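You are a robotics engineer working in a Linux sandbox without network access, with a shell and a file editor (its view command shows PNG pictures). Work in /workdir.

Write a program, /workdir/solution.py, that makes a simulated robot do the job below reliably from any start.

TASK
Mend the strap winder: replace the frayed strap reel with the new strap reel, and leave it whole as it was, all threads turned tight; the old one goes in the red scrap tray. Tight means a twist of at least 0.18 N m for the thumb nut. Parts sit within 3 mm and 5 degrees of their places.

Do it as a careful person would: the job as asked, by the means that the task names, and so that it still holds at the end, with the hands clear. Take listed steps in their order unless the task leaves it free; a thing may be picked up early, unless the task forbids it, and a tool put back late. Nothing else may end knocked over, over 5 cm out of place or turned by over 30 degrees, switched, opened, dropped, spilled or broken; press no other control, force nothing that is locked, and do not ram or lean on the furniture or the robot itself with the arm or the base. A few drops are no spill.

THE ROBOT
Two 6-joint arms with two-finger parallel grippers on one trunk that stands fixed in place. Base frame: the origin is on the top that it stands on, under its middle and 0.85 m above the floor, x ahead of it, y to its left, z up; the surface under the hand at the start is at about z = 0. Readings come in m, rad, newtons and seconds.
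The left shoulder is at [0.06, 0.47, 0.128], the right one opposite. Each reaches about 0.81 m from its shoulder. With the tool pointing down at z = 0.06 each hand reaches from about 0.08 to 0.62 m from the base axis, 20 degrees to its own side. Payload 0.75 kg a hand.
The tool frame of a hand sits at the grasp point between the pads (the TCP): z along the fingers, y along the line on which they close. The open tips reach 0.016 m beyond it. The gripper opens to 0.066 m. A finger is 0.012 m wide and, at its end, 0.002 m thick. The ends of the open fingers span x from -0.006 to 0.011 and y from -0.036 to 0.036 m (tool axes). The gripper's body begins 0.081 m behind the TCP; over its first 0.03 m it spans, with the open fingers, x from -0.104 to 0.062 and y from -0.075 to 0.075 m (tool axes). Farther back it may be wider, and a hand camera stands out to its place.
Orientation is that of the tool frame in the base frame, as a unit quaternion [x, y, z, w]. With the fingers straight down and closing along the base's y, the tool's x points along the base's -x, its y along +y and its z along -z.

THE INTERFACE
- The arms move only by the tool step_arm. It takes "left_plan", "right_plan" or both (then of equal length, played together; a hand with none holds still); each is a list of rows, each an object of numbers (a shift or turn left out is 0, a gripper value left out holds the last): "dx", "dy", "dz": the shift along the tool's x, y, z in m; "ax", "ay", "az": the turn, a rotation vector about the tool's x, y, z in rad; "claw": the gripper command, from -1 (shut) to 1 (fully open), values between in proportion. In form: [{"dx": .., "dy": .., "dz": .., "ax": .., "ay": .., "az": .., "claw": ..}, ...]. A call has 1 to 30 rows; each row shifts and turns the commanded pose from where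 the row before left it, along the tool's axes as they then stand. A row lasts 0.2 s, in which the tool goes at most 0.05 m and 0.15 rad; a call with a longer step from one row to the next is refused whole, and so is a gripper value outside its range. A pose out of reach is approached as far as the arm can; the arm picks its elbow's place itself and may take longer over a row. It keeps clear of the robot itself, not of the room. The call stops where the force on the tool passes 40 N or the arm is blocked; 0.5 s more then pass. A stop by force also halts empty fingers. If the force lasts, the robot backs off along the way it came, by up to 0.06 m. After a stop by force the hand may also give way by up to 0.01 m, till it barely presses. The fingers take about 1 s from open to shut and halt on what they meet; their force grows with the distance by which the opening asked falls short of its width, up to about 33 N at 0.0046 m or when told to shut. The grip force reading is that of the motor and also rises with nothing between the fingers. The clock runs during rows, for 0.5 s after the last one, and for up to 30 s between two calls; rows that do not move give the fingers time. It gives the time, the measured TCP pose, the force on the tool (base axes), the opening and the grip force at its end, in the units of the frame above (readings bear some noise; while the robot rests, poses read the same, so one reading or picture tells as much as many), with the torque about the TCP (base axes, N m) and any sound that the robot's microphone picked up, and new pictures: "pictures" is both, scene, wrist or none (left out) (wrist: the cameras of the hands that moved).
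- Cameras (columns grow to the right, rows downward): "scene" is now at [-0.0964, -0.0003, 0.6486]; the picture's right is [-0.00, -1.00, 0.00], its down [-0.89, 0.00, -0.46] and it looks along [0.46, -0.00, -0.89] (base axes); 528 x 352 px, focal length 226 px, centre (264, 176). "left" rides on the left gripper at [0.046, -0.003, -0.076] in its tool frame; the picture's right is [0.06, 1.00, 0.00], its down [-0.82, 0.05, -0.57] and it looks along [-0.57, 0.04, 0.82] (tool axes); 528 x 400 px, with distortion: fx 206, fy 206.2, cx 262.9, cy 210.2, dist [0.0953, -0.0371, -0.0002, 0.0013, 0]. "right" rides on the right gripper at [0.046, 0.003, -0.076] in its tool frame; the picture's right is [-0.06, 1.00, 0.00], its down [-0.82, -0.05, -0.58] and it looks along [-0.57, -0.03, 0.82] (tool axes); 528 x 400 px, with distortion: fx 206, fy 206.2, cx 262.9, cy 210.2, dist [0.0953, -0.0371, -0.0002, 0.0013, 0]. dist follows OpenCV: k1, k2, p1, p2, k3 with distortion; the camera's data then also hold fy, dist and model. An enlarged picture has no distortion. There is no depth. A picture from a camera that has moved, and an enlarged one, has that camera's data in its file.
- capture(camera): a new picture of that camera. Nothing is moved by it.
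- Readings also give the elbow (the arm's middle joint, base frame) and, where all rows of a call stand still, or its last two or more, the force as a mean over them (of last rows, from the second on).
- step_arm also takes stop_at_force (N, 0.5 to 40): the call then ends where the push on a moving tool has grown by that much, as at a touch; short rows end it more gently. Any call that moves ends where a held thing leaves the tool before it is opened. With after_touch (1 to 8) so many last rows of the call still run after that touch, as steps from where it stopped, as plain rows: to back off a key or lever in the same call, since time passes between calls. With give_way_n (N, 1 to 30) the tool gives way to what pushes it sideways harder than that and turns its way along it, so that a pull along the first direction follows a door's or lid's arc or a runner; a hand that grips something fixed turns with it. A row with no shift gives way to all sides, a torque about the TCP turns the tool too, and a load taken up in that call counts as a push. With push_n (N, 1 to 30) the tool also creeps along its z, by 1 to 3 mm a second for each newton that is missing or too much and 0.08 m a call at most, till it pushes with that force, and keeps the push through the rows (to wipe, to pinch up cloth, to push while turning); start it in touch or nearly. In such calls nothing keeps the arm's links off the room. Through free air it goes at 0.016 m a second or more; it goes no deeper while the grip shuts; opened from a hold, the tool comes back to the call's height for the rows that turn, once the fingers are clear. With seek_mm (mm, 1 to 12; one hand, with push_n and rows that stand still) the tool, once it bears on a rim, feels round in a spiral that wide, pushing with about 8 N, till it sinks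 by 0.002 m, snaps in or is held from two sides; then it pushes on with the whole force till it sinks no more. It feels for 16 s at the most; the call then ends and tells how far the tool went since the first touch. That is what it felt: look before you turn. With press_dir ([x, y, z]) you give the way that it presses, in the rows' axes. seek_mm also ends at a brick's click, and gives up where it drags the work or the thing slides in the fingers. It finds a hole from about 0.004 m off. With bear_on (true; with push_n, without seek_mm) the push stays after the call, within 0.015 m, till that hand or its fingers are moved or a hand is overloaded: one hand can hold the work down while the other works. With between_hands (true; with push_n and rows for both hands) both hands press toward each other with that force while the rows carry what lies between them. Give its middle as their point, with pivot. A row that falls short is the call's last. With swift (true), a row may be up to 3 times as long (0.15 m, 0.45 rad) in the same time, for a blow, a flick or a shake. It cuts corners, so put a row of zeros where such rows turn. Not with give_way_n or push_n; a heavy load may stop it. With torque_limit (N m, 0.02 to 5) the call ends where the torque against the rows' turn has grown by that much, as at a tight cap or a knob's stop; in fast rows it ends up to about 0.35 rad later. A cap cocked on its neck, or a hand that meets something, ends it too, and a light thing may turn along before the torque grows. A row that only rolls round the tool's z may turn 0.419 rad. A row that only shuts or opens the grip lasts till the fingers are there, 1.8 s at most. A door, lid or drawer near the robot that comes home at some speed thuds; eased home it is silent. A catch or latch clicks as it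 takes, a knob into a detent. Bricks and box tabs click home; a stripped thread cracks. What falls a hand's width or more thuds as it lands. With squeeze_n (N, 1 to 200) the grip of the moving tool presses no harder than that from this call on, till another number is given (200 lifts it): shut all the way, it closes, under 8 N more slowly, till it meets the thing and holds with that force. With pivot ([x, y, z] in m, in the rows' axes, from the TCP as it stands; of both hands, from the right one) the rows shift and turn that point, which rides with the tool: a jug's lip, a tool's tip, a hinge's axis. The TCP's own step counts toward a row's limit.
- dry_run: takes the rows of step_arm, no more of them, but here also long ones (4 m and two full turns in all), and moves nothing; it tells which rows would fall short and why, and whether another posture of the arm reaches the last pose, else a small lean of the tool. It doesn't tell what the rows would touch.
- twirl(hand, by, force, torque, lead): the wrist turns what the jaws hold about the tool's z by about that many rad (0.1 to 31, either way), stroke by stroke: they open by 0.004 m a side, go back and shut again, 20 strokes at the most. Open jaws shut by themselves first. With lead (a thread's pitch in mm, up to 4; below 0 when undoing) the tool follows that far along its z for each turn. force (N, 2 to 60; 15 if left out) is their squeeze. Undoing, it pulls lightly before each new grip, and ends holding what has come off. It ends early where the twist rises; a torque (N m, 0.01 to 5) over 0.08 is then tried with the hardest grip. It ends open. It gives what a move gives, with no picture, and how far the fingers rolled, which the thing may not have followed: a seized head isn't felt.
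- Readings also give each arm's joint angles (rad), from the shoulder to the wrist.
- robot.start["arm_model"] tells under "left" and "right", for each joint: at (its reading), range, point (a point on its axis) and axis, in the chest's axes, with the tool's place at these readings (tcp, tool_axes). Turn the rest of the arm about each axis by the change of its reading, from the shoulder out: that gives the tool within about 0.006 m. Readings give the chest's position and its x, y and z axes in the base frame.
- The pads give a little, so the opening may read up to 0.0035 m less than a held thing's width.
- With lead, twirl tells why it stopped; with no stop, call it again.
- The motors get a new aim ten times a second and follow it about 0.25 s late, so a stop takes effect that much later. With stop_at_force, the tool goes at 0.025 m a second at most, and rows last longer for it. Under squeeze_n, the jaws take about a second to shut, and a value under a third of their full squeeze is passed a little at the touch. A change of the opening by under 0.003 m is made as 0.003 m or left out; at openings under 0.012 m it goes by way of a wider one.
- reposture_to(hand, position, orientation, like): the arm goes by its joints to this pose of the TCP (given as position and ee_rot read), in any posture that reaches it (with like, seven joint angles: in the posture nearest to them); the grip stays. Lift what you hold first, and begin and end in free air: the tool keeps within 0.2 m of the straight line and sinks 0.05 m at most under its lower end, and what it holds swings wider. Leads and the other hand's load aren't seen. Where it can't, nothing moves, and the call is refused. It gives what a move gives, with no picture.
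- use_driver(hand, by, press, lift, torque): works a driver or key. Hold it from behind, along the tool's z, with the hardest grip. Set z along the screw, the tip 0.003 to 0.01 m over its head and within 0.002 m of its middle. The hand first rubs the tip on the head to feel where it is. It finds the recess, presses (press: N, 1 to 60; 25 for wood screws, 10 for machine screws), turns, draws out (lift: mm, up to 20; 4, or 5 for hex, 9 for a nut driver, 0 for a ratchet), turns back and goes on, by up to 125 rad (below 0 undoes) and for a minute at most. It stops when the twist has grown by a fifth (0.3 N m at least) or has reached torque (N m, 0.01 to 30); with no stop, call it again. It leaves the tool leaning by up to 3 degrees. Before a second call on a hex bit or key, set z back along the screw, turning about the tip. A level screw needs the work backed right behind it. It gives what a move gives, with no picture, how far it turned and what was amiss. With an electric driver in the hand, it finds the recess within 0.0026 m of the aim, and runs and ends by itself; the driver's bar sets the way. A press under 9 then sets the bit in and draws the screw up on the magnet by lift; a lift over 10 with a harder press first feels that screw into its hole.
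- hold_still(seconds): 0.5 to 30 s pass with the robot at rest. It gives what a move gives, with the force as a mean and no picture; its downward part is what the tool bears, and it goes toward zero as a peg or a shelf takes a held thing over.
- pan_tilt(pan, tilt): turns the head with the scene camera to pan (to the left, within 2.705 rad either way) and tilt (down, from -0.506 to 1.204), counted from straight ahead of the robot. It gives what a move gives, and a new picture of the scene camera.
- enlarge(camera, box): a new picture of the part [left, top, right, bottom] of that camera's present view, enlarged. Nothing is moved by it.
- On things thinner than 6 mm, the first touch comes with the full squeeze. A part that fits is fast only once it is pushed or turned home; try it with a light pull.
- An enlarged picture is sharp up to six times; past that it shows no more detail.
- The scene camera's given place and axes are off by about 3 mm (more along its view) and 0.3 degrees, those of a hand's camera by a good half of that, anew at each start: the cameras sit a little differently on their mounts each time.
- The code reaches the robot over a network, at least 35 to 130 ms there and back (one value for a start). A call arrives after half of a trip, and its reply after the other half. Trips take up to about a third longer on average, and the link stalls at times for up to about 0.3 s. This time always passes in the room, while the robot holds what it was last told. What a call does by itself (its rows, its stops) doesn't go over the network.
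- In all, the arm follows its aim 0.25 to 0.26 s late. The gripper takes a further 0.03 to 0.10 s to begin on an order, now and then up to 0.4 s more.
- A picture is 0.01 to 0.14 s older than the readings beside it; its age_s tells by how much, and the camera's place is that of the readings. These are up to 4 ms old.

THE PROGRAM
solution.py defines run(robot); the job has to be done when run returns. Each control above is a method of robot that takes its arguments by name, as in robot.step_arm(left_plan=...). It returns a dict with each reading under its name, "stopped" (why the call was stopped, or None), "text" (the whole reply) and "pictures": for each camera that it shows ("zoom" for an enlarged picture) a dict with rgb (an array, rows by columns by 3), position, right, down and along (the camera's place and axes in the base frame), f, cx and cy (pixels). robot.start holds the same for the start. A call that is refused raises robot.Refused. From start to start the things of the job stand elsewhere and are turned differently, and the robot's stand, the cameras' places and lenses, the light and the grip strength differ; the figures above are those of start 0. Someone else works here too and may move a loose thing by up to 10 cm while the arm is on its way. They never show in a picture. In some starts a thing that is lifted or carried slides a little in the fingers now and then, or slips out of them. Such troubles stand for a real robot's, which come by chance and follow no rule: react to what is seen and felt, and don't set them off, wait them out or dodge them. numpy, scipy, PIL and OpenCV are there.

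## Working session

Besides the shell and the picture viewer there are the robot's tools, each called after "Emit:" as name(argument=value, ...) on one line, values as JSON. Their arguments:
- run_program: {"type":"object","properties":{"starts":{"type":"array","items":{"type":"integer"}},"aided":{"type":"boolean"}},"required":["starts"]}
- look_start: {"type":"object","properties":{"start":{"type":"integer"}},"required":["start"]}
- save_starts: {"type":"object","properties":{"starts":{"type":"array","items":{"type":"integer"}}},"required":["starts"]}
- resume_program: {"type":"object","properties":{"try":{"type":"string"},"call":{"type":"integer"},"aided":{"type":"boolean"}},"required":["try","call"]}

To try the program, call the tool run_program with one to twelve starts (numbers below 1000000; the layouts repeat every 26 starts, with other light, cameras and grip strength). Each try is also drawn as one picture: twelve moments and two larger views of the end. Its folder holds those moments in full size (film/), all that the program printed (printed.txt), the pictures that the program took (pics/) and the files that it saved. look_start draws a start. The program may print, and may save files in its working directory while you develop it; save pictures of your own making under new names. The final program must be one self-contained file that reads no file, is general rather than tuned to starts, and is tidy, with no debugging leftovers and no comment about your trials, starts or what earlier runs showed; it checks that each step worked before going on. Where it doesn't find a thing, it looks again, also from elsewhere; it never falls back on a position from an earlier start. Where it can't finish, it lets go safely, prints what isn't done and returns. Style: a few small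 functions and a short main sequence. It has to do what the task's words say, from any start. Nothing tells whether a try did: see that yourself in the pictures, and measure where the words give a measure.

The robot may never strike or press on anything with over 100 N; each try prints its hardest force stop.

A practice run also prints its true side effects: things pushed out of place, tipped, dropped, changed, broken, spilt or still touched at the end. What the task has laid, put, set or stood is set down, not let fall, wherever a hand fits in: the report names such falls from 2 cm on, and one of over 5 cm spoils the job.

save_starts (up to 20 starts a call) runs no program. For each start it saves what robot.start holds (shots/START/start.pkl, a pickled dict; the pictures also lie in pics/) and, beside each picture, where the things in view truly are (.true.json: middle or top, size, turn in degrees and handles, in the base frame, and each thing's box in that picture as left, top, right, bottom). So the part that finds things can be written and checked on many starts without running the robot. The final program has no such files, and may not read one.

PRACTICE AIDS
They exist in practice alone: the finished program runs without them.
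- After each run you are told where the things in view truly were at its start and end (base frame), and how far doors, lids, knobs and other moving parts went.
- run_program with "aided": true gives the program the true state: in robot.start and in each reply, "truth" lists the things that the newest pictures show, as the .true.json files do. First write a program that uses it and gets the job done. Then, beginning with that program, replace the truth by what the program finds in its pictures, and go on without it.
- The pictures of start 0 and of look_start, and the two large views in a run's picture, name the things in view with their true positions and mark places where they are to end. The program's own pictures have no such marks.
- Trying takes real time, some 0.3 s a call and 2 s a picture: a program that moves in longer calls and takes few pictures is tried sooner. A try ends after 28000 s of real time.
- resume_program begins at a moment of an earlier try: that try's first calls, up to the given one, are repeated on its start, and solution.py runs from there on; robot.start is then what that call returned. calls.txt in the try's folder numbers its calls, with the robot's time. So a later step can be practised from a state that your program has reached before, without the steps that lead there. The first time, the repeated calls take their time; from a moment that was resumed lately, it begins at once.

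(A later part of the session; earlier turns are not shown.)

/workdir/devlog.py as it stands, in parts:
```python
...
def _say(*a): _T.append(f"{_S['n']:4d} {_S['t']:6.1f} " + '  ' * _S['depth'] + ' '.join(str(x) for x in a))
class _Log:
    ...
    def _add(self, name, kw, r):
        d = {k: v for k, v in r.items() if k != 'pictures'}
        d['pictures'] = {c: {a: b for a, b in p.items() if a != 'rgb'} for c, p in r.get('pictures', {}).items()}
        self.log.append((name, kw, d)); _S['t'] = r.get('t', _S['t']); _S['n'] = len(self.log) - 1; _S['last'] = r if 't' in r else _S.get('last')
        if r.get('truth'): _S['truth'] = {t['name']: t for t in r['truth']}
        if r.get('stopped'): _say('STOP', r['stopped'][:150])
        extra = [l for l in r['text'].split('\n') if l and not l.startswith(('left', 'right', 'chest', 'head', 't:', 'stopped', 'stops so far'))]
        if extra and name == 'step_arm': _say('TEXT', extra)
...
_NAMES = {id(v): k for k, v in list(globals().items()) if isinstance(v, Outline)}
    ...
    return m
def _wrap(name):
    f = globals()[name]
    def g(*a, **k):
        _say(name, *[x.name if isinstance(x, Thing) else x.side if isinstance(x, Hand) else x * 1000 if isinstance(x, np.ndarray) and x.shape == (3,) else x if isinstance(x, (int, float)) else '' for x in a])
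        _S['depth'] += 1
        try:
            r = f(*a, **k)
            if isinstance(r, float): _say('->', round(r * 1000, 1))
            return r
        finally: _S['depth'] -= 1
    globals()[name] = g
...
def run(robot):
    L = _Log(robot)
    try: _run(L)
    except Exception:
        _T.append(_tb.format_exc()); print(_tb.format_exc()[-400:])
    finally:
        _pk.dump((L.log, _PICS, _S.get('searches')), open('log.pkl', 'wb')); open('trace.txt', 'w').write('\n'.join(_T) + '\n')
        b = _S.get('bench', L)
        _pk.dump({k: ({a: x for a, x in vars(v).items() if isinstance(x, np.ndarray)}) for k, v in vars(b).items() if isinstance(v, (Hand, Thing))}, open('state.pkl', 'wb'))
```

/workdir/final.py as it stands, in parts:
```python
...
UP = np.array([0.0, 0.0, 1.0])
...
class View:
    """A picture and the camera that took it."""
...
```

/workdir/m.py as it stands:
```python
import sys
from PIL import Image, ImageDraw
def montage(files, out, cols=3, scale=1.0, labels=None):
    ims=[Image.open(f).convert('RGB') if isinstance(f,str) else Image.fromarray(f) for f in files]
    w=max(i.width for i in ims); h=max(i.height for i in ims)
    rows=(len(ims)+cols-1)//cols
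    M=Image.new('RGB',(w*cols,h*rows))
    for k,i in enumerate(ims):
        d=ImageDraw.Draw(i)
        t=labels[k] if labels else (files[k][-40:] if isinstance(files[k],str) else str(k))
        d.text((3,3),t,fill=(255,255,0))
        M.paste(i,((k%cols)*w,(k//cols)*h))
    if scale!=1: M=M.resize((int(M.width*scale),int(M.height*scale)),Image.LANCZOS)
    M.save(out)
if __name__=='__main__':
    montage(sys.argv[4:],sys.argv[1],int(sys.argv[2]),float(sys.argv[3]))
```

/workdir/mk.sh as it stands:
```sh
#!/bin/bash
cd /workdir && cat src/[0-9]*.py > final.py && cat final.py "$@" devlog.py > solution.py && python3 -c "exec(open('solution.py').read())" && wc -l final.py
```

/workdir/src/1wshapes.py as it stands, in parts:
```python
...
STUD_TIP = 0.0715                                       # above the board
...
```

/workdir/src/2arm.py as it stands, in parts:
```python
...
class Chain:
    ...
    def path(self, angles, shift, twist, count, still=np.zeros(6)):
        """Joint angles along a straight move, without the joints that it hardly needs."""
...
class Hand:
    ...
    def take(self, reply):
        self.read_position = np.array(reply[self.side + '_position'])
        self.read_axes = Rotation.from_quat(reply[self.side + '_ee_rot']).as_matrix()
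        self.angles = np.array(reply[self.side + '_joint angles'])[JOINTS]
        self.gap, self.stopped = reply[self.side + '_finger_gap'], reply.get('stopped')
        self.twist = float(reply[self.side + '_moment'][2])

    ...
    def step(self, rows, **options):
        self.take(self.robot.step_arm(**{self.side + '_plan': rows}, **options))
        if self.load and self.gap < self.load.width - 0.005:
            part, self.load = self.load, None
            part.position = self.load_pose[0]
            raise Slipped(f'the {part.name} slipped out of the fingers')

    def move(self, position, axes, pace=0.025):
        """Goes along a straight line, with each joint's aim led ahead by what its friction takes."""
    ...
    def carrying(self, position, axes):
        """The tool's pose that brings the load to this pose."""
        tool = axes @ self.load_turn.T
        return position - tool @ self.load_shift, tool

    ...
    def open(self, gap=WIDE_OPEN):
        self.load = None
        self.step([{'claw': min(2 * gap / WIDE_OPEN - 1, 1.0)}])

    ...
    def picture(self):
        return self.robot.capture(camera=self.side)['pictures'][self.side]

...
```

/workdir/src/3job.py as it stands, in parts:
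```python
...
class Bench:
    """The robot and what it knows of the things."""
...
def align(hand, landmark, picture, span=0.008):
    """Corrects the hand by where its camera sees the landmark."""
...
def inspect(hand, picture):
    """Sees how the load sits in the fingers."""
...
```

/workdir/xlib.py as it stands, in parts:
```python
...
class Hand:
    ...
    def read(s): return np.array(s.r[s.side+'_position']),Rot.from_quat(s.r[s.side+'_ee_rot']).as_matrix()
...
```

View /workdir/v/a.png

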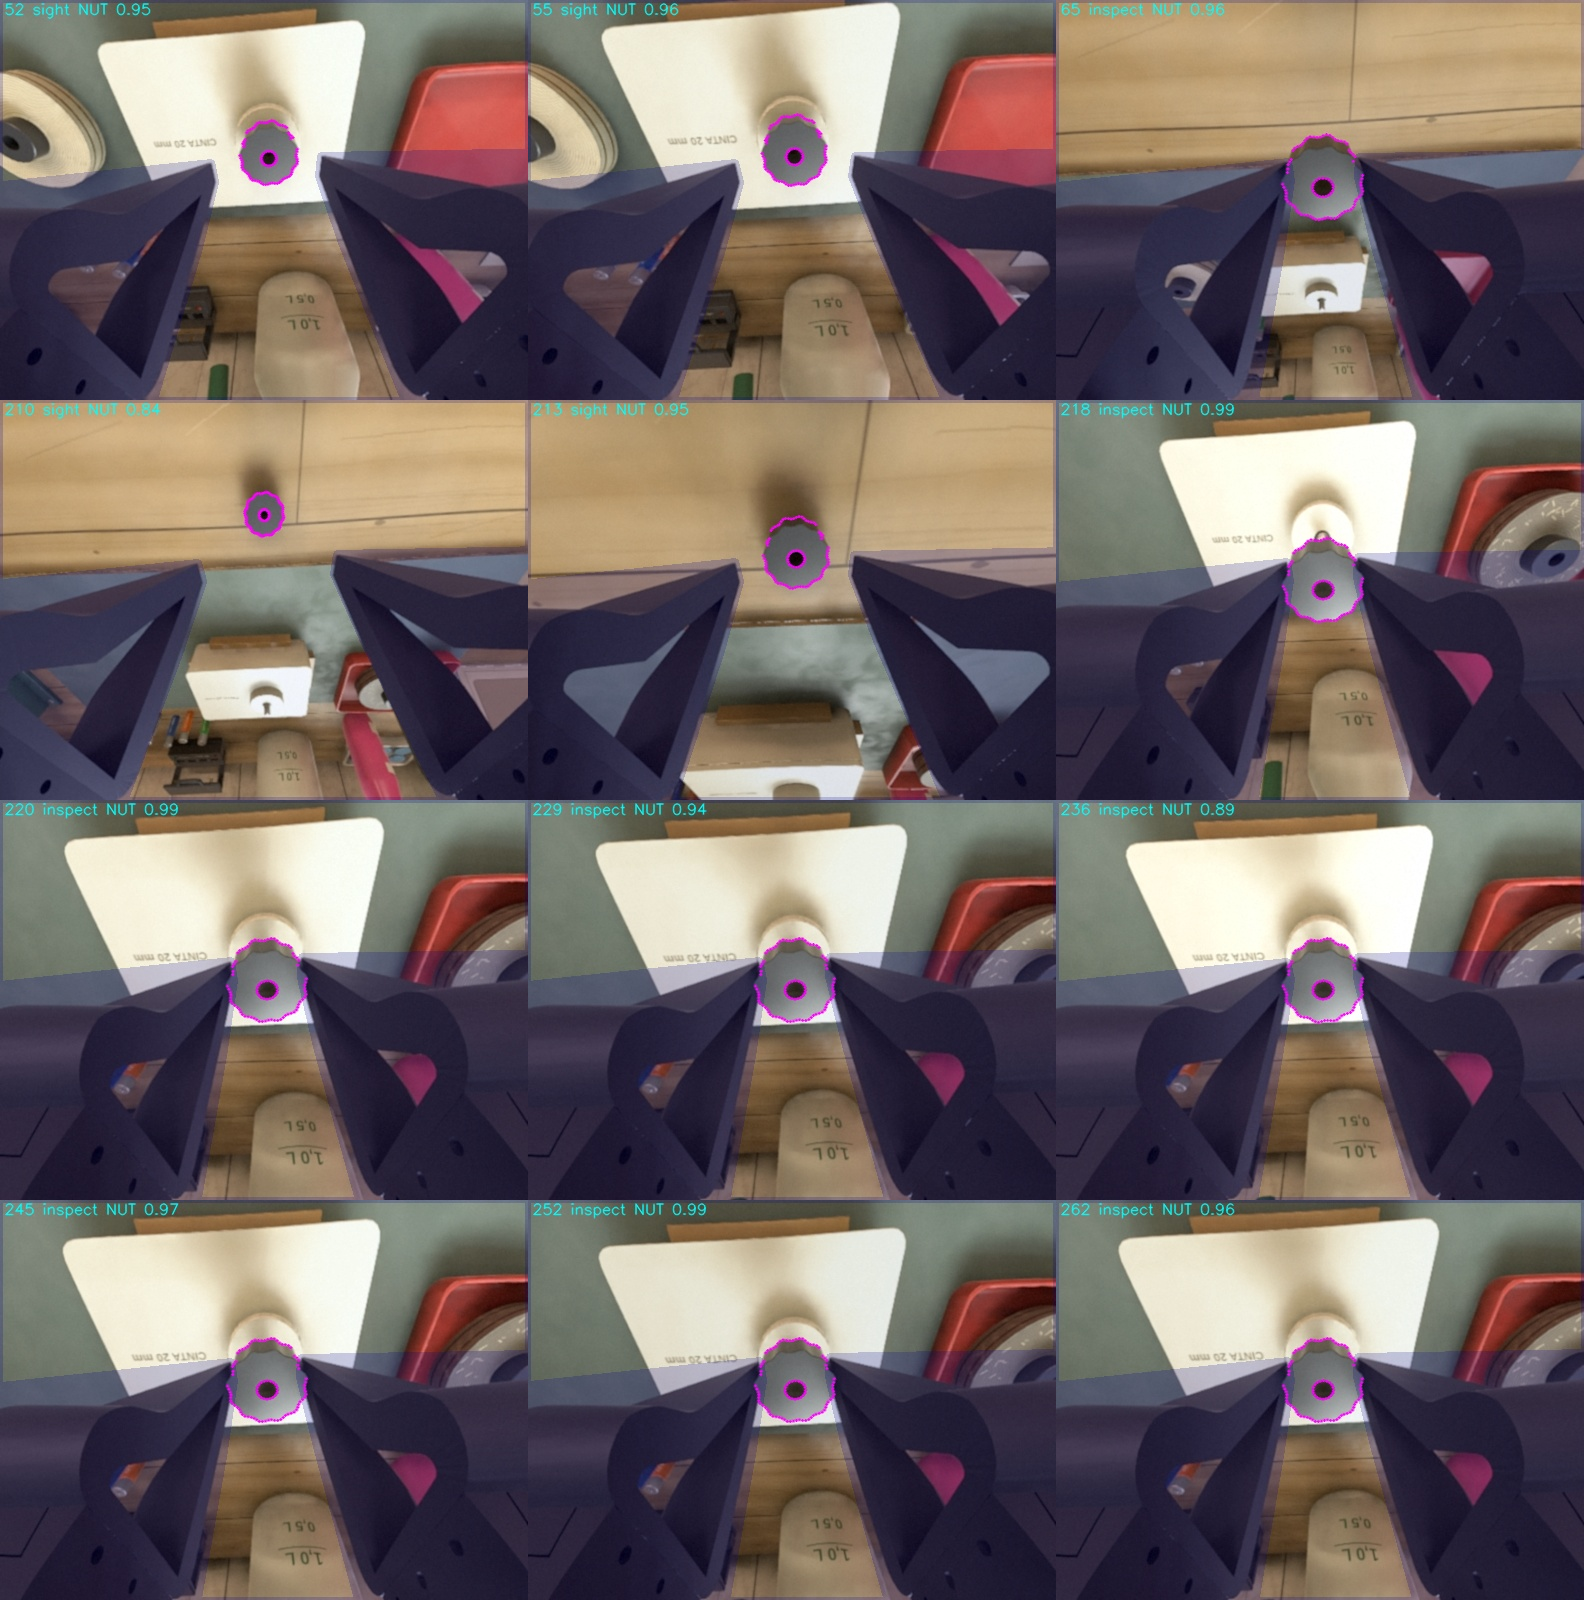

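```bash
cd /workdir && cat vt.py | head -40; python3 - <<'E'
import pickle
log,P,S=pickle.load(open('runs/015_start16_aided/log.pkl' if False else __import__('glob').glob('runs/015*')[0]+'/log.pkl','rb'))
for n in (52,210,218,220,229,262):
    for t in log[n][2].get('truth',[]):
        if any(k in t['name'] for k in('nut','winder')): print(n,t)
E
ls runs/015*/pics | head -50 | tr '\n' ' '
```

```text
import sys,json,glob,pickle,time,os
from PIL import Image
from m import montage
for f in sorted(glob.glob('src/[0-9]*.py')): exec(open(f).read())
np.set_printoptions(precision=4,suppress=True,linewidth=170)
def loadpic(fn):
    d=json.load(open(fn[:-4]+'.json')); d['rgb']=np.array(Image.open(fn).convert('RGB')); return d
def draw(view,items,s=1,gamma=1):
    im=255*(view.rgb/255)**gamma; im[view.clear==0]=im[view.clear==0]*.7+[0,0,60]
    im=cv2.resize(im.astype(np.uint8),None,fx=s,fy=s,interpolation=cv2.INTER_CUBIC)
    for o,p,R in items:
        for u in (view.project(p+o.points@R.T)+0.5)*s-0.5:
            if np.all(np.abs(u)<1e4): cv2.circle(im,(int(round(u[0]*16)),int(round(u[1]*16))),12,(255,0,255),-1,cv2.LINE_AA,4)
    return im
def truth(s): return {t['name']:t for c in ['scene','left','right'] for t in json.load(open(f'shots/{s}/pics/000_{c}.true.json'))['things']}
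52 {'name': 'winder cover', 'centre': [0.363, -0.031, 0.056], 'size': [0.15, 0.112, 0.022], 'yaw': -90.0, 'tilt': 0, 'foot_top_z': [0.045, 0.067]}
52 {'name': 'thumb nut', 'centre': [0.363, -0.011, 0.083], 'size': [0.034, 0.034, 0.018], 'yaw': 48.0, 'tilt': 0, 'foot_top_z': [0.074, 0.092]}
52 {'name': 'winder case', 'centre': [0.363, -0.031, 0.045], 'size': [0.15, 0.112, 0.071], 'yaw': -89.0, 'tilt': 0, 'foot_top_z': [0.009, 0.08]}
52 {'name': 'winder board', 'centre': [0.333, -0.03, 0.012], 'size': [0.58, 0.265, 0.023], 'yaw': -90.0, 'tilt': 0, 'foot_top_z': [0.0, 0.023]}
210 {'name': 'winder cover', 'centre': [0.362, -0.031, 0.056], 'size': [0.15, 0.112, 0.022], 'yaw': -89.0, 'tilt': 0, 'foot_top_z': [0.045, 0.067]}
210 {'name': 'thumb nut', 'centre': [0.148, -0.006, 0.009], 'size': [0.034, 0.034, 0.018], 'yaw': 50.0, 'tilt': 0, 'foot_top_z': [0.0, 0.018]}
210 {'name': 'winder board', 'centre': [0.333, -0.03, 0.012], 'size': [0.58, 0.265, 0.023], 'yaw': -90.0, 'tilt': 0, 'foot_top_z': [0.0, 0.023]}
210 {'name': 'winder case', 'centre': [0.363, -0.031, 0.045], 'size': [0.15, 0.112, 0.071], 'yaw': -90.0, 'tilt': 0, 'foot_top_z': [0.009, 0.08]}
210 {'name': 'strap winder leaflet', 'centre': [0.474, 0.478, 0.133], 'size': [0.42, 0.193, 0.265], 'yaw': -90.0, 'tilt': 0, 'foot_top_z': [0.0, 0.265]}
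218 {'name': 'winder cover', 'centre': [0.362, -0.031, 0.056], 'size': [0.15, 0.112, 0.022], 'yaw': -89.0, 'tilt': 0, 'foot_top_z': [0.045, 0.067]}
218 {'name': 'thumb nut', 'centre': [0.363, -0.013, 0.129], 'size': [0.034, 0.034, 0.018], 'yaw': 48.0, 'tilt': 1, 'foot_top_z': [0.119, 0.138]}
218 {'name': 'winder case', 'centre': [0.363, -0.031, 0.045], 'size': [0.15, 0.112, 0.071], 'yaw': -90.0, 'tilt': 0, 'foot_top_z': [0.009, 0.08]}
218 {'name': 'winder board', 'centre': [0.333, -0.03, 0.012], 'size': [0.58, 0.265, 0.023], 'yaw': -90.0, 'tilt': 0, 'foot_top_z': [0.0, 0.023]}
220 {'name': 'winder cover', 'centre': [0.362, -0.031, 0.056], 'size': [0.15, 0.112, 0.022], 'yaw': -89.0, 'tilt': 0, 'foot_top_z': [0.045, 0.067]}
220 {'name': 'thumb nut', 'centre': [0.361, -0.012, 0.096], 'size': [0.034, 0.034, 0.018], 'yaw': 48.0, 'tilt': 2, 'foot_top_z': [0.086, 0.106]}
220 {'name': 'winder case', 'centre': [0.363, -0.031, 0.045], 'size': [0.15, 0.112, 0.071], 'yaw': -90.0, 'tilt': 0, 'foot_top_z': [0.009, 0.08]}
220 {'name': 'winder board', 'centre': [0.333, -0.03, 0.012], 'size': [0.58, 0.265, 0.023], 'yaw': -90.0, 'tilt': 0, 'foot_top_z': [0.0, 0.023]}
229 {'name': 'winder cover', 'centre': [0.362, -0.031, 0.056], 'size': [0.15, 0.112, 0.022], 'yaw': -89.0, 'tilt': 0, 'foot_top_z': [0.045, 0.067]}
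229 {'name': 'thumb nut', 'centre': [0.36, -0.012, 0.099], 'size': [0.034, 0.034, 0.018], 'yaw': 48.0, 'tilt': 2, 'foot_top_z': [0.09, 0.109]}
229 {'name': 'winder case', 'centre': [0.363, -0.031, 0.045], 'size': [0.15, 0.112, 0.071], 'yaw': -90.0, 'tilt': 0, 'foot_top_z': [0.009, 0.08]}
229 {'name': 'winder board', 'centre': [0.333, -0.03, 0.012], 'size': [0.58, 0.265, 0.023], 'yaw': -90.0, 'tilt': 0, 'foot_top_z': [0.0, 0.023]}
262 {'name': 'winder cover', 'centre': [0.363, -0.031, 0.056], 'size': [0.15, 0.112, 0.022], 'yaw': -89.0, 'tilt': 0, 'foot_top_z': [0.045, 0.067]}
262 {'name': 'thumb nut', 'centre': [0.361, -0.013, 0.097], 'size': [0.034, 0.034, 0.018], 'yaw': 48.0, 'tilt': 2, 'foot_top_z': [0.088, 0.107]}
262 {'name': 'winder case', 'centre': [0.363, -0.031, 0.045], 'size': [0.15, 0.112, 0.071], 'yaw': -90.0, 'tilt': 0, 'foot_top_z': [0.009, 0.08]}
262 {'name': 'winder board', 'centre': [0.333, -0.03, 0.012], 'size': [0.58, 0.265, 0.023], 'yaw': -90.0, 'tilt': 0, 'foot_top_z': [0.0, 0.023]}
000_left.json 000_left.png 000_right.json 000_right.png 000_scene.json 000_scene.png 001_left.json 001_left.png 004_right.json 004_right.png 006_scene.json 006_scene.png 007_zoom.json 007_zoom.png 008_zoom.json 008_zoom.png 009_zoom.json 009_zoom.png 012_right.json 012_right.png 014_right.json 014_right.png 066_right.json 066_right.png 069_right.json 069_right.png 077_right.json 077_right.png 081_right.json 081_right.png 096_right.json 096_right.png 099_right.json 099_right.png 105_right.json 105_right.png 119_right.json 119_right.png 122_right.json 122_right.png 130_right.json 130_right.png 145_left.json 145_left.png 147_left.json 147_left.png 150_left.json 150_left.png 153_left.json 153_left.png 
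```

```bash
cd /workdir && sed -n 180,275p runs/015*/trace.txt | cut -c1-170
```

```text
 149  230.6   mv r [ 365.5 -205.7   49.3] err [-0.1  0.2  1.4] [-0.1 -0.3  0.4] F [1.  0.2 1.6] gap 0.0515
 150  231.8   shut 0.0311 32.7 Mz 0.07 at [ 366.  -204.9   50.2]
 150  231.8 fit  right
 150  231.8   slip_over_stud  right
 150  231.8     carry right [364.8 -13.2  80.5] 
 151  234.2       mv r [ 366.  -204.9  137. ] err [-2.  -0.4 -4.5] [-0.2  0.7  0.2] F [ 0.9 -0.9 -3.7] gap 0.0311
 152  236.5       mv r [367.8 -12.4 137. ] err [ 0.8  1.2 -0.2] [-0.5 -0.5 -0.1] F [-4.9 -7.5 -3.3] gap 0.0311
 153  236.5       see inspect NEW_REEL q0.97 s0.70 at [366.8 -12.1  95.6] d [ 0.9  0.4 -0.2] rot [ 0.3 -1.3  0. ] true [365. -10.  95.] y-37.0 t2 
 154  237.8     mv r [367.9 -12.6 129.6] err [ 1.1  1.  -0.1] [ 0.5 -0.4 -0.1] F [-1.4 -1.3 -0.5] gap 0.0311
 155  237.8     see inspect NEW_REEL q0.97 s0.70 at [365.9 -12.2  88.8] d [-0.3 -0.3  0.4] rot [-0.1  0.1 -0. ] true [364. -10.  88.] y-37.0 t0 
 155  237.8     see align OPEN_CASE q0.83 s0.48 at [364.6 -13.4   8.8] d [-0.2 -0.2 -0.2] rot [-0.2 -0.   0.4] true [363. -12.   9.] y-90.0 t0 
 156  239.3     mv r [368.2 -12.4 125.2] err [-0.9 -1.8 -3. ] [-0.1  0.4  0.1] F [-4.1 -4.5 -2.3] gap 0.0311
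 157  240.3     mv r [368.2 -12.4 125.2] err [0.7 1.2 4.1] [ 0.8 -0.2  0.1] F [-4.4 -7.  -3.6] gap 0.0311
 158  241.4     mv r [368.2 -12.4 125.2] err [1.4 0.6 3.5] [ 0.6 -0.2 -0.3] F [ 0.3 -0.3 -1.2] gap 0.0311
 159  242.4     mv r [368.2 -12.4 125.2] err [ 0.1 -1.5 -3.8] [-0.2  0.3  0.1] F [ 2.1  2.3 -0.4] gap 0.0311
 160  243.6     mv r [368.2 -12.4 125.2] err [-0.2 -0.4  1.1] [0.1 0.  0.1] F [-4.  -7.  -3.3] gap 0.0311
 160  243.6     lower right [364.8 -13.2  74.5]  4
 161  244.9       mv r [368.2 -12.4 118.2] err [0.3 0.6 1.4] [-0.  -0.1 -0.2] F [ 1.5  2.2 -0.6] gap 0.0311
 162  246.1       mv r [368.2 -12.4 115.6] err [-0.1  0.2 -1.4] [-0.2  0.1 -0.1] F [2.  1.8 0.1] gap 0.0311
 163  247.2       mv r [368.2 -12.4 110.2] err [-0.3 -0.1 -1.4] [-0.3  0.1 -0.1] F [ 2.1  2.5 -1.1] gap 0.0311
 164  248.4       mv r [368.2 -12.4 104.8] err [-0.1  0.1  0.4] [-0.2  0.1 -0.1] F [1.9 2.5 0.1] gap 0.0311
 164  248.4       -> -10.0
 164  248.4   lower right [364.8 -13.2  13. ] 
 165  250.0     mv r [368.2 -12.4  93.2] err [-0.1  0.3 -1.2] [-0.2  0.1  0. ] F [ 2.2  3.7 -0.2] gap 0.0311
 166  251.5     mv r [368.2 -12.4  80. ] err [0.2 0.3 1.5] [-0.2  0.   0. ] F [ 2.8  1.6 -0.6] gap 0.0311
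 167  253.1     mv r [368.2 -12.4  69.5] err [0.  0.2 0.6] [-0.1 -0.1  0. ] F [ 2.6  2.2 -0.3] gap 0.0311
 168  254.7     mv r [368.2 -12.4  58.1] err [-0.3 -0.3 -1.6] [ 0.1 -0.3  0.3] F [ 1.9  2.8 -0.5] gap 0.0311
 169  255.8     mv r [368.2 -12.4  52.5] err [0.1 0.2 1.7] [ 0.3 -0.5 -0.1] F [4.  4.3 4.1] gap 0.0311
 170  257.0     mv r [368.2 -12.4  50.1] err [0.2 0.2 3.9] [ 0.2 -0.4  0. ] F [-3.9 -6.7  3.8] gap 0.0311
 170  257.0     -> 0.4
 170  257.0   let_go right
 171  257.9     mv r [368.4 -12.2  54.1] err [0.1 0.1 0. ] [-0.   0.   0.1] F [-3.  -5.9  0.8] gap 0.0311
 173  261.1     mv r [368.3 -12.2 137. ] err [-1.  -0.3 -2.8] [-0.2  0.3 -0. ] F [-4.4 -6.7 -2.2] gap 0.051
 174  261.1 see align OPEN_CASE q0.97 s0.76 at [364.8 -12.9   9.3] d [0.1 0.3 0.3] rot [0.2 0.  0. ] true [363. -12.   9.] y-90.0 t0 
 174  261.1 see sight NEW_REEL q0.88 s1.00 at [364.8 -12.4  13.8] d [-0.6  0.4  0.4] rot [-0.4 -0.3 -0. ] true [363. -11.  13.] y-36.0 t0 
 174  261.1 pick  right cover
 175  263.8   mv r [ 223.9 -126.9  137. ] err [-1.1  1.  -0.2] [ 0.3 -0.4 -0.1] F [1.6 4.1 0.8] gap 0.051
 176  263.8   see sight COVER q1.00 s0.87 at [ 221.  -132.     9.3] d [-2.9 -5.2  0.9] rot [-0.4  0.4  0.4] true [ 223. -131.    9.] y-89.0 t0 
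 178  267.0   mv r [ 223.5 -132.    61.8] err [-0.6 -0.2 -0.3] [-0.  -0.1  0.2] F [-0.8  0.3  1.1] gap 0.065
 179  267.0   see sight COVER q1.00 s0.75 at [ 222.7 -131.8    8.6] d [ 1.8  0.2 -0.7] rot [-0.3 -0.1 -0.5] true [ 223. -131.    9.] y-89.0 t0 
 180  269.0   mv r [ 225.2 -131.9   37.1] err [ 0.6 -0.6  0.4] [ 0.1 -0.1  0.2] F [-0.5  0.2  1.2] gap 0.065
 181  270.6   shut 0.0431 33.0 Mz 0.11 at [ 225.4 -132.7   36.6]
 181  270.6 fit  right
 181  270.6   slip_over_stud  right
 181  270.6     carry right [364.8 -13.2  80.5] 
 182  273.2       mv r [ 225.4 -132.7  137. ] err [-0.6 -0.7 -1.2] [ 0.   0.1 -0. ] F [ 1.6  0.5 -2.6] gap 0.0431
 183  275.6       mv r [367.4 -14.2 137. ] err [ 0.3  1.  -2.2] [-0.2  0.6 -0.3] F [-4.7 -5.9 -1.8] gap 0.0431
 184  275.6       see inspect COVER q1.00 s0.58 at [365.4 -13.8 107.3] d [ 0.6 -1.5  0.5] rot [-0.  -0.1  0. ] true [364. -12. 107.] y-90.0 t1 
 185  277.1     mv r [366.8 -12.7 116. ] err [ 1.1 -0.4 -3.2] [-0.4  0.1  0.4] F [ 3.6  4.2 -0.8] gap 0.0431
 186  277.1     see inspect COVER q1.00 s0.58 at [366.  -13.9  84.8] d [ 0.2 -0.1 -0.5] rot [-0.2 -0.  -0.1] true [364. -12.  85.] y-89.0 t1 
 187  278.3     mv r [366.6 -12.8 112.5] err [-0.7  1.3 -1. ] [ 0.3  0.3 -0.2] F [5.6 7.4 0.4] gap 0.0431
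 188  279.3     mv r [366.6 -12.8 112.5] err [-1.  -0.8 -0.6] [-0.3  0.3  0. ] F [ 2.4  4.3 -0.7] gap 0.0431
 189  280.2     mv r [366.6 -12.8 112.5] err [ 0.9 -0.  -0.5] [-0.1 -0.4  0.3] F [ 3.4  4.3 -1.5] gap 0.0431
 190  281.2     mv r [366.6 -12.8 112.5] err [ 0.1 -0.2 -1.1] [-0.2 -0.2 -0.3] F [4.7 6.8 0.7] gap 0.0431
 190  281.2     lower right [364.8 -13.2  74.5]  4
 191  282.4       mv r [366.6 -12.8 105.5] err [-0.2  0.4  3. ] [ 0.1 -0.  -0.1] F [4.  4.7 0. ] gap 0.0431
 192  283.5       mv r [366.6 -12.8 104.5] err [-0.5  0.2  2.6] [ 0.1 -0.  -0.1] F [3.4 6.  0.7] gap 0.0431
 193  284.7       mv r [366.6 -12.8 103.1] err [-0.5 -0.1 -0.6] [-0.  -0.   0.1] F [4.7 6.5 0.1] gap 0.0431
 194  285.9       mv r [366.6 -12.8  98.5] err [0.2 0.6 3.4] [ 0.2 -0.3  0. ] F [4.6 6.1 0. ] gap 0.0431
 194  285.9       -> -0.7
 194  285.9   lower right [364.8 -13.2  45. ] 
 195  287.4     mv r [366.6 -12.8  89.9] err [0.6 1.2 0.8] [ 0.4 -0.5  0.3] F [ 4.5  6.3 -0.5] gap 0.0431
 196  289.2     mv r [366.6 -12.8  78.7] err [-0.4 -0.4  1. ] [ 0.3 -0.3 -0.1] F [ 2.3  2.1 -1.4] gap 0.0431
 197  290.4     mv r [366.6 -12.8  75.7] err [0.1 0.1 4.8] [ 0.3 -0.4  0.1] F [-4.  -5.9 -1.1] gap 0.0431
 197  290.4     -> 7.4
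 197  290.4   lower right [364.8 -13.2  45. ] 
 198  291.5     mv r [366.6 -12.7  76. ] err [-0.3 -0.6  5.2] [ 0.1 -0.2  0.1] F [-3.1 -5.1 -1.8] gap 0.0431
 198  291.5     -> 8.1
 198  291.5   lower right [364.8 -13.2  45. ] 
 199  292.7     mv r [366.7 -12.8  76. ] err [0.3 0.1 7.8] [ 0.2 -0.3  0.3] F [-1.9 -1.6 -1.2] gap 0.0431
 199  292.7     -> 10.7
 199  292.7   lower right [364.8 -13.2  45. ] 
 200  294.1     mv r [366.6 -12.7  76. ] err [0.6 0.4 1.5] [ 0.5 -0.8 -0.3] F [3.7 5.2 6.2] gap 0.0431
 201  295.2     mv r [366.6 -12.7  73.5] err [0.3 0.4 4.4] [ 0.3 -0.4  0.1] F [-3.1 -4.8 -1.4] gap 0.0431
 201  295.2     -> 4.8
 201  295.2   lower right [364.8 -13.2  45. ] 
 202  296.4     mv r [366.7 -12.9  73.9] err [ 0.4 -0.8  4.7] [-0.4 -0.2  1.3] F [2.4 1.8 0.9] gap 0.0431
 202  296.4     -> 5.5
 202  296.4   lower right [364.8 -13.2  45. ] 
 203  297.5     mv r [366.6 -12.8  74.6] err [-0.6  0.2  0.7] [0.2 0.1 0.4] F [3.1 3.2 1.1] gap 0.0431
 204  298.7     mv r [366.6 -12.8  71.3] err [0.2 0.1 1.8] [ 0.2 -0.2  0. ] F [2.4 2.4 3. ] gap 0.0431
 205  299.9     mv r [366.6 -12.8  69.1] err [0.2 0.1 3.7] [ 0.3 -0.4  0. ] F [3.3 6.9 6.4] gap 0.0431
 205  299.9     -> -0.3
 205  299.9   let_go right
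 206  300.8     mv r [366.8 -12.7  72.8] err [-0.3 -0.7  0.1] [-0.2  0.1 -0.1] F [-2.9 -5.  -0.9] gap 0.0431
 208  303.7     mv r [367.1 -12.3 137. ] err [-0.4 -0.7  1.7] [ 0.1 -0.1 -0.1] F [-4.6 -6.9 -2.7] gap 0.063
 208  303.7 pick  right thumb nut
 209  306.3   mv r [150.7  -6.7 137. ] err [ 0.  -0.7 -2.2] [ 0.2 -0.7  0.1] F [2.  6.3 0.8] gap 0.063
 210  306.3   see sight NUT q0.84 s1.00 at [147.5  -8.3  -3.9] d [-3.2 -1.6 -0.6] rot [ -0.3  -7.1 -11.3] true [148.  -6.   0.] y50.0 t0 
 212  309.7   mv r [150.   -8.3  41.1] err [2.  0.3 2.3] [-0.  -0.3 -0.1] F [0.  1.  1.1] gap 0.054
 213  309.7   see sight NUT q0.95 s1.00 at [148.4  -7.3  -1.8] d [0.9 1.  2.1] rot [  1.3   5.9 -12. ] true [148.  -6.   0.] y50.0 t0 
 214  311.7   mv r [150.9  -7.3  19.2] err [-0.1  0.4 -0.1] [-0.   0.3  0.3] F [-0.1  0.5  2.1] gap 0.054
 215  312.8   shut 0.0319 32.8 Mz 0.06 at [149.9  -8.9  16.7]
 215  312.8 slip_over_stud  right
 215  312.8   carry right [364.8 -13.2  80.5] 
 216  315.8     mv r [149.9  -8.9 137. ] err [-0.5 -1.6 -2.2] [-0.2  0.1 -0.1] F [-0.1 -0.6 -2.2] gap 0.0319
```

```bash
cd /workdir && grep -n "push_n\|seek_mm\|give_way" e*.py xlib.py | cut -c1-200; ls runs; head -c 1500 runs/015*/calls.txt | tail -5; wc -l e9.py; cat e9.py | head -60; cat t15.py
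```

```text
003_start0
004_start0
005_start3
006_start16
006_start3
007_start16
008_start16
009_start16
010_start16
011_start3
011_start7
012_start16
013_start16
014_start16
015_start16
75 126.5 s step_arm
76 129.0 s step_arm
77 129.1 s capture
78 130.5 s step_arm
79 131.8 s step_arm
14 e9.py
def run(robot):
    H=Hand(robot,'right'); L=Hand(robot,'left'); L.move(np.array([.25,.33,.25]),DOWN)
    out=open('out.txt','w')
    H.move(np.array([.363,-.011,.14]),DOWN)
    def poll(name,n=4):
        for k in range(n):
            if k: H.take(robot.hold_still(seconds=.5))
            r=robot.log[-1][2]
            print(name,r['t'],(H.read_position-p0)*1000,(H.angles-q0)*1000,r['right_ft_force'],r['right_moment'],file=out)
    for name,rows in [('rest',[{}]),('down20',[{'dz':.005}]*4),('down5',[{'dz':.005}]),('down5',[{'dz':.005}]),('up10',[{'dz':-.005}]*2),('up10',[{'dz':-.005}]*2),('up10',[{'dz':-.005}]*2),
        ('x3',[{'dx':.003}]),('x3',[{'dx':.003}]),('x-3',[{'dx':-.003}]),('x-3',[{'dx':-.003}]),('x-3',[{'dx':-.003}]),('ay',[{'ay':.01}]),('ay-',[{'ay':-.01}]),('claw',[{'claw':.5}]),('claw',[{'claw':1}])]:
        p0,q0=H.read_position,H.angles
        H.step(rows); poll(name)
    out.close()
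exec(open('vt.py').read())
run=glob.glob(f'runs/{sys.argv[1]}*')[0]; lo,hi=int(sys.argv[2]),int(sys.argv[3])
L=pickle.load(open(run+'/log.pkl','rb'))[0]; st=L[0][2]
C=Chain(st,'right'); C.limits[2,0]=.03
A=lambda d:np.array(d['right_joint angles'])[JOINTS]
q=A(st); p,R=C.forward(q)[:2]; a=q.copy(); q0=q.copy()
np.set_printoptions(precision=0)
for i,(n,kw,d) in enumerate(L):
    if 'right_plan' not in kw: continue
    for r in kw['right_plan']:
        p=p+R@[r.get(k,0) for k in ROW_KEYS[:3]]; R=R@turn([r.get(k,0) for k in ROW_KEYS[3:]])
    b=A(d); q=C.solve(p,R,b)
    kind='claw' if 'claw' in kw['right_plan'][0] else 'roll' if 'dx' not in kw['right_plan'][0] and 'az' in kw['right_plan'][0] else 'move'
    if lo<=i<hi: print(i,kind,'el %.3f'%b[2],'cmd',(q-q0)[:5]*1000,'moved',(b-a)[:5]*1000,'lead',(q-b)[:5]*1000,'dp',(p-d['right_position'])*1000,np.array(d['right_ft_force']))
    a=b; q0=q
```

```bash
cd /workdir && sed -n '1,3p;215,224p' runs/015*/calls.txt; python3 - <<'E'
import pickle,glob
log,P,S=pickle.load(open(glob.glob('runs/015*')[0]+'/log.pkl','rb'))
for n in range(216,222): print(n,log[n][0],log[n][2].get('t'))
print(log[0][2].keys()); print(log[219][2].keys()); print(log[219][2]['text'])
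print(pickle.load(open(glob.glob('runs/015*')[0]+'/state.pkl','rb'))['right'])
E
ls runs/015*/pics | tail -n 30 | tr '\n' ' '
```

```text
1 0.1 s capture
2 6.8 s step_arm
3 6.9 s capture
215 312.8 s step_arm
216 315.8 s step_arm
217 318.4 s step_arm
218 318.4 s capture
219 320.1 s step_arm
220 320.2 s capture
221 321.5 s step_arm
222 322.4 s step_arm
223 323.4 s step_arm
224 324.4 s step_arm
216 step_arm 315.8
217 step_arm 318.4
218 capture None
219 step_arm 320.1
220 capture None
221 step_arm 321.5
dict_keys(['stopped', 'text', 't', 'left_position', 'left_ee_rot', 'left_ft_force', 'left_moment', 'left_finger_gap', 'left_grip_force', 'left_joint angles', 'left_elbow', 'right_position', 'right_ee_rot', 'right_ft_force', 'right_moment', 'right_finger_gap', 'right_grip_force', 'right_joint angles', 'right_elbow', 'chest position', 'chest axes', 'head pan, tilt', 'truth', 'arm_model', 'pictures'])
dict_keys(['stopped', 'text', 't', 'left_position', 'left_ee_rot', 'left_ft_force', 'left_moment', 'left_finger_gap', 'left_grip_force', 'left_joint angles', 'left_elbow', 'right_position', 'right_ee_rot', 'right_ft_force', 'right_moment', 'right_finger_gap', 'right_grip_force', 'right_joint angles', 'right_elbow', "right joints allow a turn about the tool's z of", 'chest position', 'chest axes', 'head pan, tilt', 'truth', 'pictures'])
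t: 320.1
left_position: [0.1953, 0.3539, 0.2496]
left_ee_rot: [1.0, 0.002, 0.017, -0.013]
left_ft_force: [0.2, -0.2, 0.1]
left_moment: [-0.02, 0.0, 0.03]
left_finger_gap: 0.0515
left_grip_force: 0.1
left_joint angles: [0.756, -0.6, 0.0, 2.039, -0.042, 1.698, -2.388]
left_elbow: [-0.028, 0.5529, 0.4089]
right_position: [0.3605, -0.0074, 0.1057]
right_ee_rot: [-0.028, 0.999, 0.021, -0.021]
right_ft_force: [1.9, 2.7, 2.0]
right_moment: [-0.03, 0.01, -0.05]
right_finger_gap: 0.0319
right_grip_force: 32.6
right_joint angles: [0.974, 0.759, 0.0, 0.81, 0.059, 1.562, 0.915]
right_elbow: [0.2, -0.263, 0.305]
right joints allow a turn about the tool's z of: [2.094, -3.84]
chest position: [0.0001, 0.0001, 0.1278]
chest axes: [[1.0, 0.0, 0.0], [0.0, 1.0, 0.0], [0.0, 0.0, 1.0]]
head pan, tilt: [0.002, 1.051]
{'offset': array([ 0.00557344, -0.00510132, -0.00130617]), 'skew': array([[ 0.99859138,  0.05282565, -0.00496988],
       [-0.05251279,  0.99737243,  0.04990637],
       [ 0.00759316, -0.04957509,  0.99874154]]), 'mount': array([-0.00202815, -0.00216591,  0.00040932]), 'load_shift': array([-4.88001498e-05, -4.76577045e-04,  2.00441597e-02]), 'load_turn': array([[-0.99957704, -0.007617  ,  0.02806638],
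       [-0.00723659,  0.99988091,  0.01363073],
       [-0.02816686,  0.01342186, -0.99951312]]), 'read_position': array([ 0.3564, -0.0071,  0.0988]), 'read_axes': array([[-0.99809196, -0.05298711, -0.03169867],
       [-0.05490715,  0.99649393,  0.06312733],
       [ 0.02824259,  0.06474736, -0.99750195]]), 'angles': array([0.979, 0.723, 0.901, 0.063, 1.485, 0.92 ]), 'aim': array([0.98020046, 0.71800774, 0.908002  , 0.06489071, 1.48177119,
       0.91315277]), 'planned': array([0.98020046, 0.71800774, 0.908002  , 0.06489071, 1.48177119,
       0.91315277])}
216_right.json 216_right.png 218_right.json 218_right.png 244_right.json 244_right.png 247_right.json 247_right.png 253_right.json 253_right.png 255_right.json 255_right.png 264_right.json 264_right.png 272_right.json 272_right.png 281_right.json 281_right.png 289_right.json 289_right.png 299_right.json 299_right.png 304_right.json 304_right.png 310_right.json 310_right.png 319_right.json 319_right.png 329_right.json 329_right.png 
```

```bash
cd /workdir && python3 - <<'E'
s=open('devlog.py').read()
s=s.replace("_S['n'] = len(self.log) - 1;","_S['n'] = len(self.log) - 1 + _S.get('base', 0);")
s=s.replace("""        _S['depth'] += 1
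""","""        if _S['depth'] == 0 and 'bench' in _S: _S.setdefault('snaps', {})[_S['n']] = _snap(_S['bench'])
        _S['depth'] += 1
""")
s=s.replace("def _wrap(name):","""def _snap(b):
    out = {}
    for k, v in vars(b).items():
        if isinstance(v, (Hand, Thing)):
            out[k] = {a: x.copy() if isinstance(x, np.ndarray) else x for a, x in vars(v).items() if isinstance(x, (np.ndarray, bool, float, int))}
            if isinstance(v, Hand): out[k]['load'] = [n for n, t in vars(b).items() if t is v.load and t is not None]
            else: out[k]['outline'] = _NAMES.get(id(v.outline))
    return out
def _restore(robot, blob, call):
    import base64
    start, snap, ov = _pk.loads(base64.b64decode(blob))
    robot.start.setdefault('arm_model', start['arm_model']); robot.start['chest position'] = start['chest position']
    for k, v in start.items(): robot.start.setdefault(k, v)
    _S['base'] = call; b = Bench(robot)
    for k, d in snap.items():
        for a, x in d.items():
            if a == 'load': x = getattr(b, x[0]) if x else None
            if a == 'outline':
                if x is None: continue
                x = globals()[x]
            setattr(getattr(b, k), a, x)
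    ov['rgb'] = np.zeros((352, 528, 3)); b.overview = View(ov)
    return b
def _wrap(name):""")
s=s[:s.index("        b = _S.get('bench', L)")]+"""        if 'bench' in _S: _S.setdefault('snaps', {})[_S['n']] = _snap(_S['bench'])
        _pk.dump(_S.get('snaps'), open('snaps.pkl', 'wb'))
"""
open('devlog.py','w').write(s)
E
cat > mkres.py <<'E'
import sys,pickle,glob,base64,os
run=glob.glob(f'runs/{sys.argv[1]}*')[0]; call=int(sys.argv[2])
log=pickle.load(open(run+'/log.pkl','rb'))[0]
snap=pickle.load(open(run+'/snaps.pkl','rb'))[call] if os.path.exists(run+'/snaps.pkl') else pickle.load(open(run+'/state.pkl','rb'))
ov=[d['pictures']['scene'] for n,k,d in log if n=='pan_tilt'][0]
blob=base64.b64encode(pickle.dumps(({k:v for k,v in log[0][2].items() if k not in('pictures','truth')},snap,ov))).decode()
open('res.py','w').write(f"\n_BLOB={blob!r}\n_CALL={call}\n")
E
cat > e10.py <<'E'
def run(robot):
    b=_restore(robot,_BLOB,_CALL); H=b.right; H.take(robot.start); H.aim=H.angles.copy(); H.load=b.nut
    tip,axes=b.winder.position+UP*STUD_TIP,b.winder.axes
    def look(tag,zoom=False):
        p=H.picture(); align(H,b.winder,p); inspect(H,p)
        t=_S['truth']; _say(tag,'nut',t['thumb nut']['centre'],t['thumb nut']['tilt'],'case',t['winder case']['centre'],'hand',H.position*1000)
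        if zoom: robot.enlarge(camera='right',box=[190,80,345,235])
    def st(rows,**o):
        H.step(rows,**o); H.aim=H.angles.copy(); _say('step',o,'at',H.position*1000,'F',_S['last']['right_ft_force'])
    look('a',True)
    H.move(*H.carrying(tip+[.012,0,.035],axes),.012); look('b',True)
    for k,(dx,opts) in enumerate([(-.002,dict(push_n=3)),(0,dict(push_n=2)),(-.001,dict(push_n=4,seek_mm=4))]):
        H.move(*H.carrying(tip+[dx,0,.03],axes),.012); look('c')
        H.move(*H.carrying(tip+[dx,0,.008],axes),.006); look('d')
        st([{}]*10,**opts); look('e',True)
        if k<2: st([{}]*5,**opts); look('f')
        if k<2: H.move(H.position+UP*.01,H.axes,.004)
E
python3 mkres.py 015 217 && ./mk.sh res.py e10.py
```

```text
835 final.py
```

Emit:
resume_program(try="015_start16", call=217, aided=true)

```text
start 16: the program ran to its end; ended at 361 s after 32 calls; force stops 0; side effects: winder nut is still touched; picture: runs/016_start16/film.png
truly, at the start (base frame, m): new strap reel middle [0.36, -0.204, 0.027], turned -36.0 degrees; winder cover middle [0.363, -0.03, 0.056], turned -90.0 degrees; thumb nut middle [0.363, -0.011, 0.076], turned -90.0 degrees; red scrap tray top [0.395, 0.17, 0.013], turned -90.0 degrees; stain spray trigger middle [0.503, 0.153, 0.183], turned to -0.0 degrees (shut 0.0, open 18.0); scrap tray middle [0.395, 0.17, 0.02], turned -90.0 degrees; winder case middle [0.363, -0.03, 0.045], turned -90.0 degrees; stain spray middle [0.535, 0.158, 0.118], turned -170.0 degrees; winder board middle [0.333, -0.03, 0.012], turned -90.0 degrees; rechargeable battery middle [0.498, -0.16, 0.025], turned -90.0 degrees; rechargeable battery middle [0.498, -0.22, 0.025], turned -90.0 degrees; rechargeable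 battery middle [0.51, -0.19, 0.025], turned -90.0 degrees; rechargeable battery middle [0.51, -0.13, 0.025], turned -90.0 degrees; grater drum middle [0.38, -0.43, 0.135], turned to 0.0 degrees (shut 0.0, open 360.0); soap flaker crank middle [0.293, -0.43, 0.098], turned to 0.0 degrees (shut 0.0, open 360.0); sprayer pump handle middle [0.63, 0.02, 0.241], slid to 0.0 (shut 0.0, open 0.09)
truly, at the end (base frame, m): new strap reel middle [0.362, -0.011, 0.031], turned -36.0 degrees; winder cover middle [0.362, -0.031, 0.056], turned -90.0 degrees; thumb nut middle [0.358, -0.007, 0.089], turned 47.0 degrees; frayed strap reel middle [0.395, 0.169, 0.031], turned -89.0 degrees; red scrap tray top [0.395, 0.17, 0.013], turned -90.0 degrees; winder case middle [0.362, -0.031, 0.045], turned -90.0 degrees; winder board middle [0.333, -0.03, 0.012], turned -90.0 degrees; scrap tray middle [0.395, 0.17, 0.02], turned -90.0 degrees; rechargeable battery middle [0.51, -0.13, 0.025], turned -90.0 degrees; rechargeable battery middle [0.498, -0.16, 0.025], turned -90.0 degrees; stain spray trigger middle [0.503, 0.153, 0.183], turned to -0.0 degrees (shut 0.0, open 18.0); rechargeable battery middle [0.51, -0.19, 0.025], turned -90.0 degrees; stain spray middle [0.535, 0.158, 0.118], turned -170.0 degrees; rechargeable battery middle [0.498, -0.22, 0.025], turned -90.0 degrees; pressure sprayer middle [0.63, 0.013, 0.105], turned 90.0 degrees; sprayer trigger button middle [0.63, -0.038, 0.21], slid to -0.0 (shut 0.0, open 0.004)
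truly, parts that move: stain spray trigger turns from 0 (shut) to 18 (open) degrees: -0 at the start, -0 to -0 on the way, -0 at the end; grater drum turns from 0 (shut) to 360 (open) degrees: 0 at the start, 0 to 0 on the way, 0 at the end; soap flaker crank turns from 0 (shut) to 360 (open) degrees: 0 at the start, 0 to 0 on the way, 0 at the end; sprayer pump handle slides from 0 (shut) to 90 (open) mm: 0 at the start, 0 to 0 on the way, 0 at the end; flake drawer slides from 0 (shut) to 80 (open) mm: 0 at the start, 0 to 0 on the way, 0 at the end; sprayer trigger button slides from 0 (shut) to 4 (open) mm: -0 at the start, -0 to -0 on the way, -0 at the end; charger lid turns from 0 (shut) to 100 (open) degrees: -0 at the start, -0 to -0 on the way, -0 at the end
```

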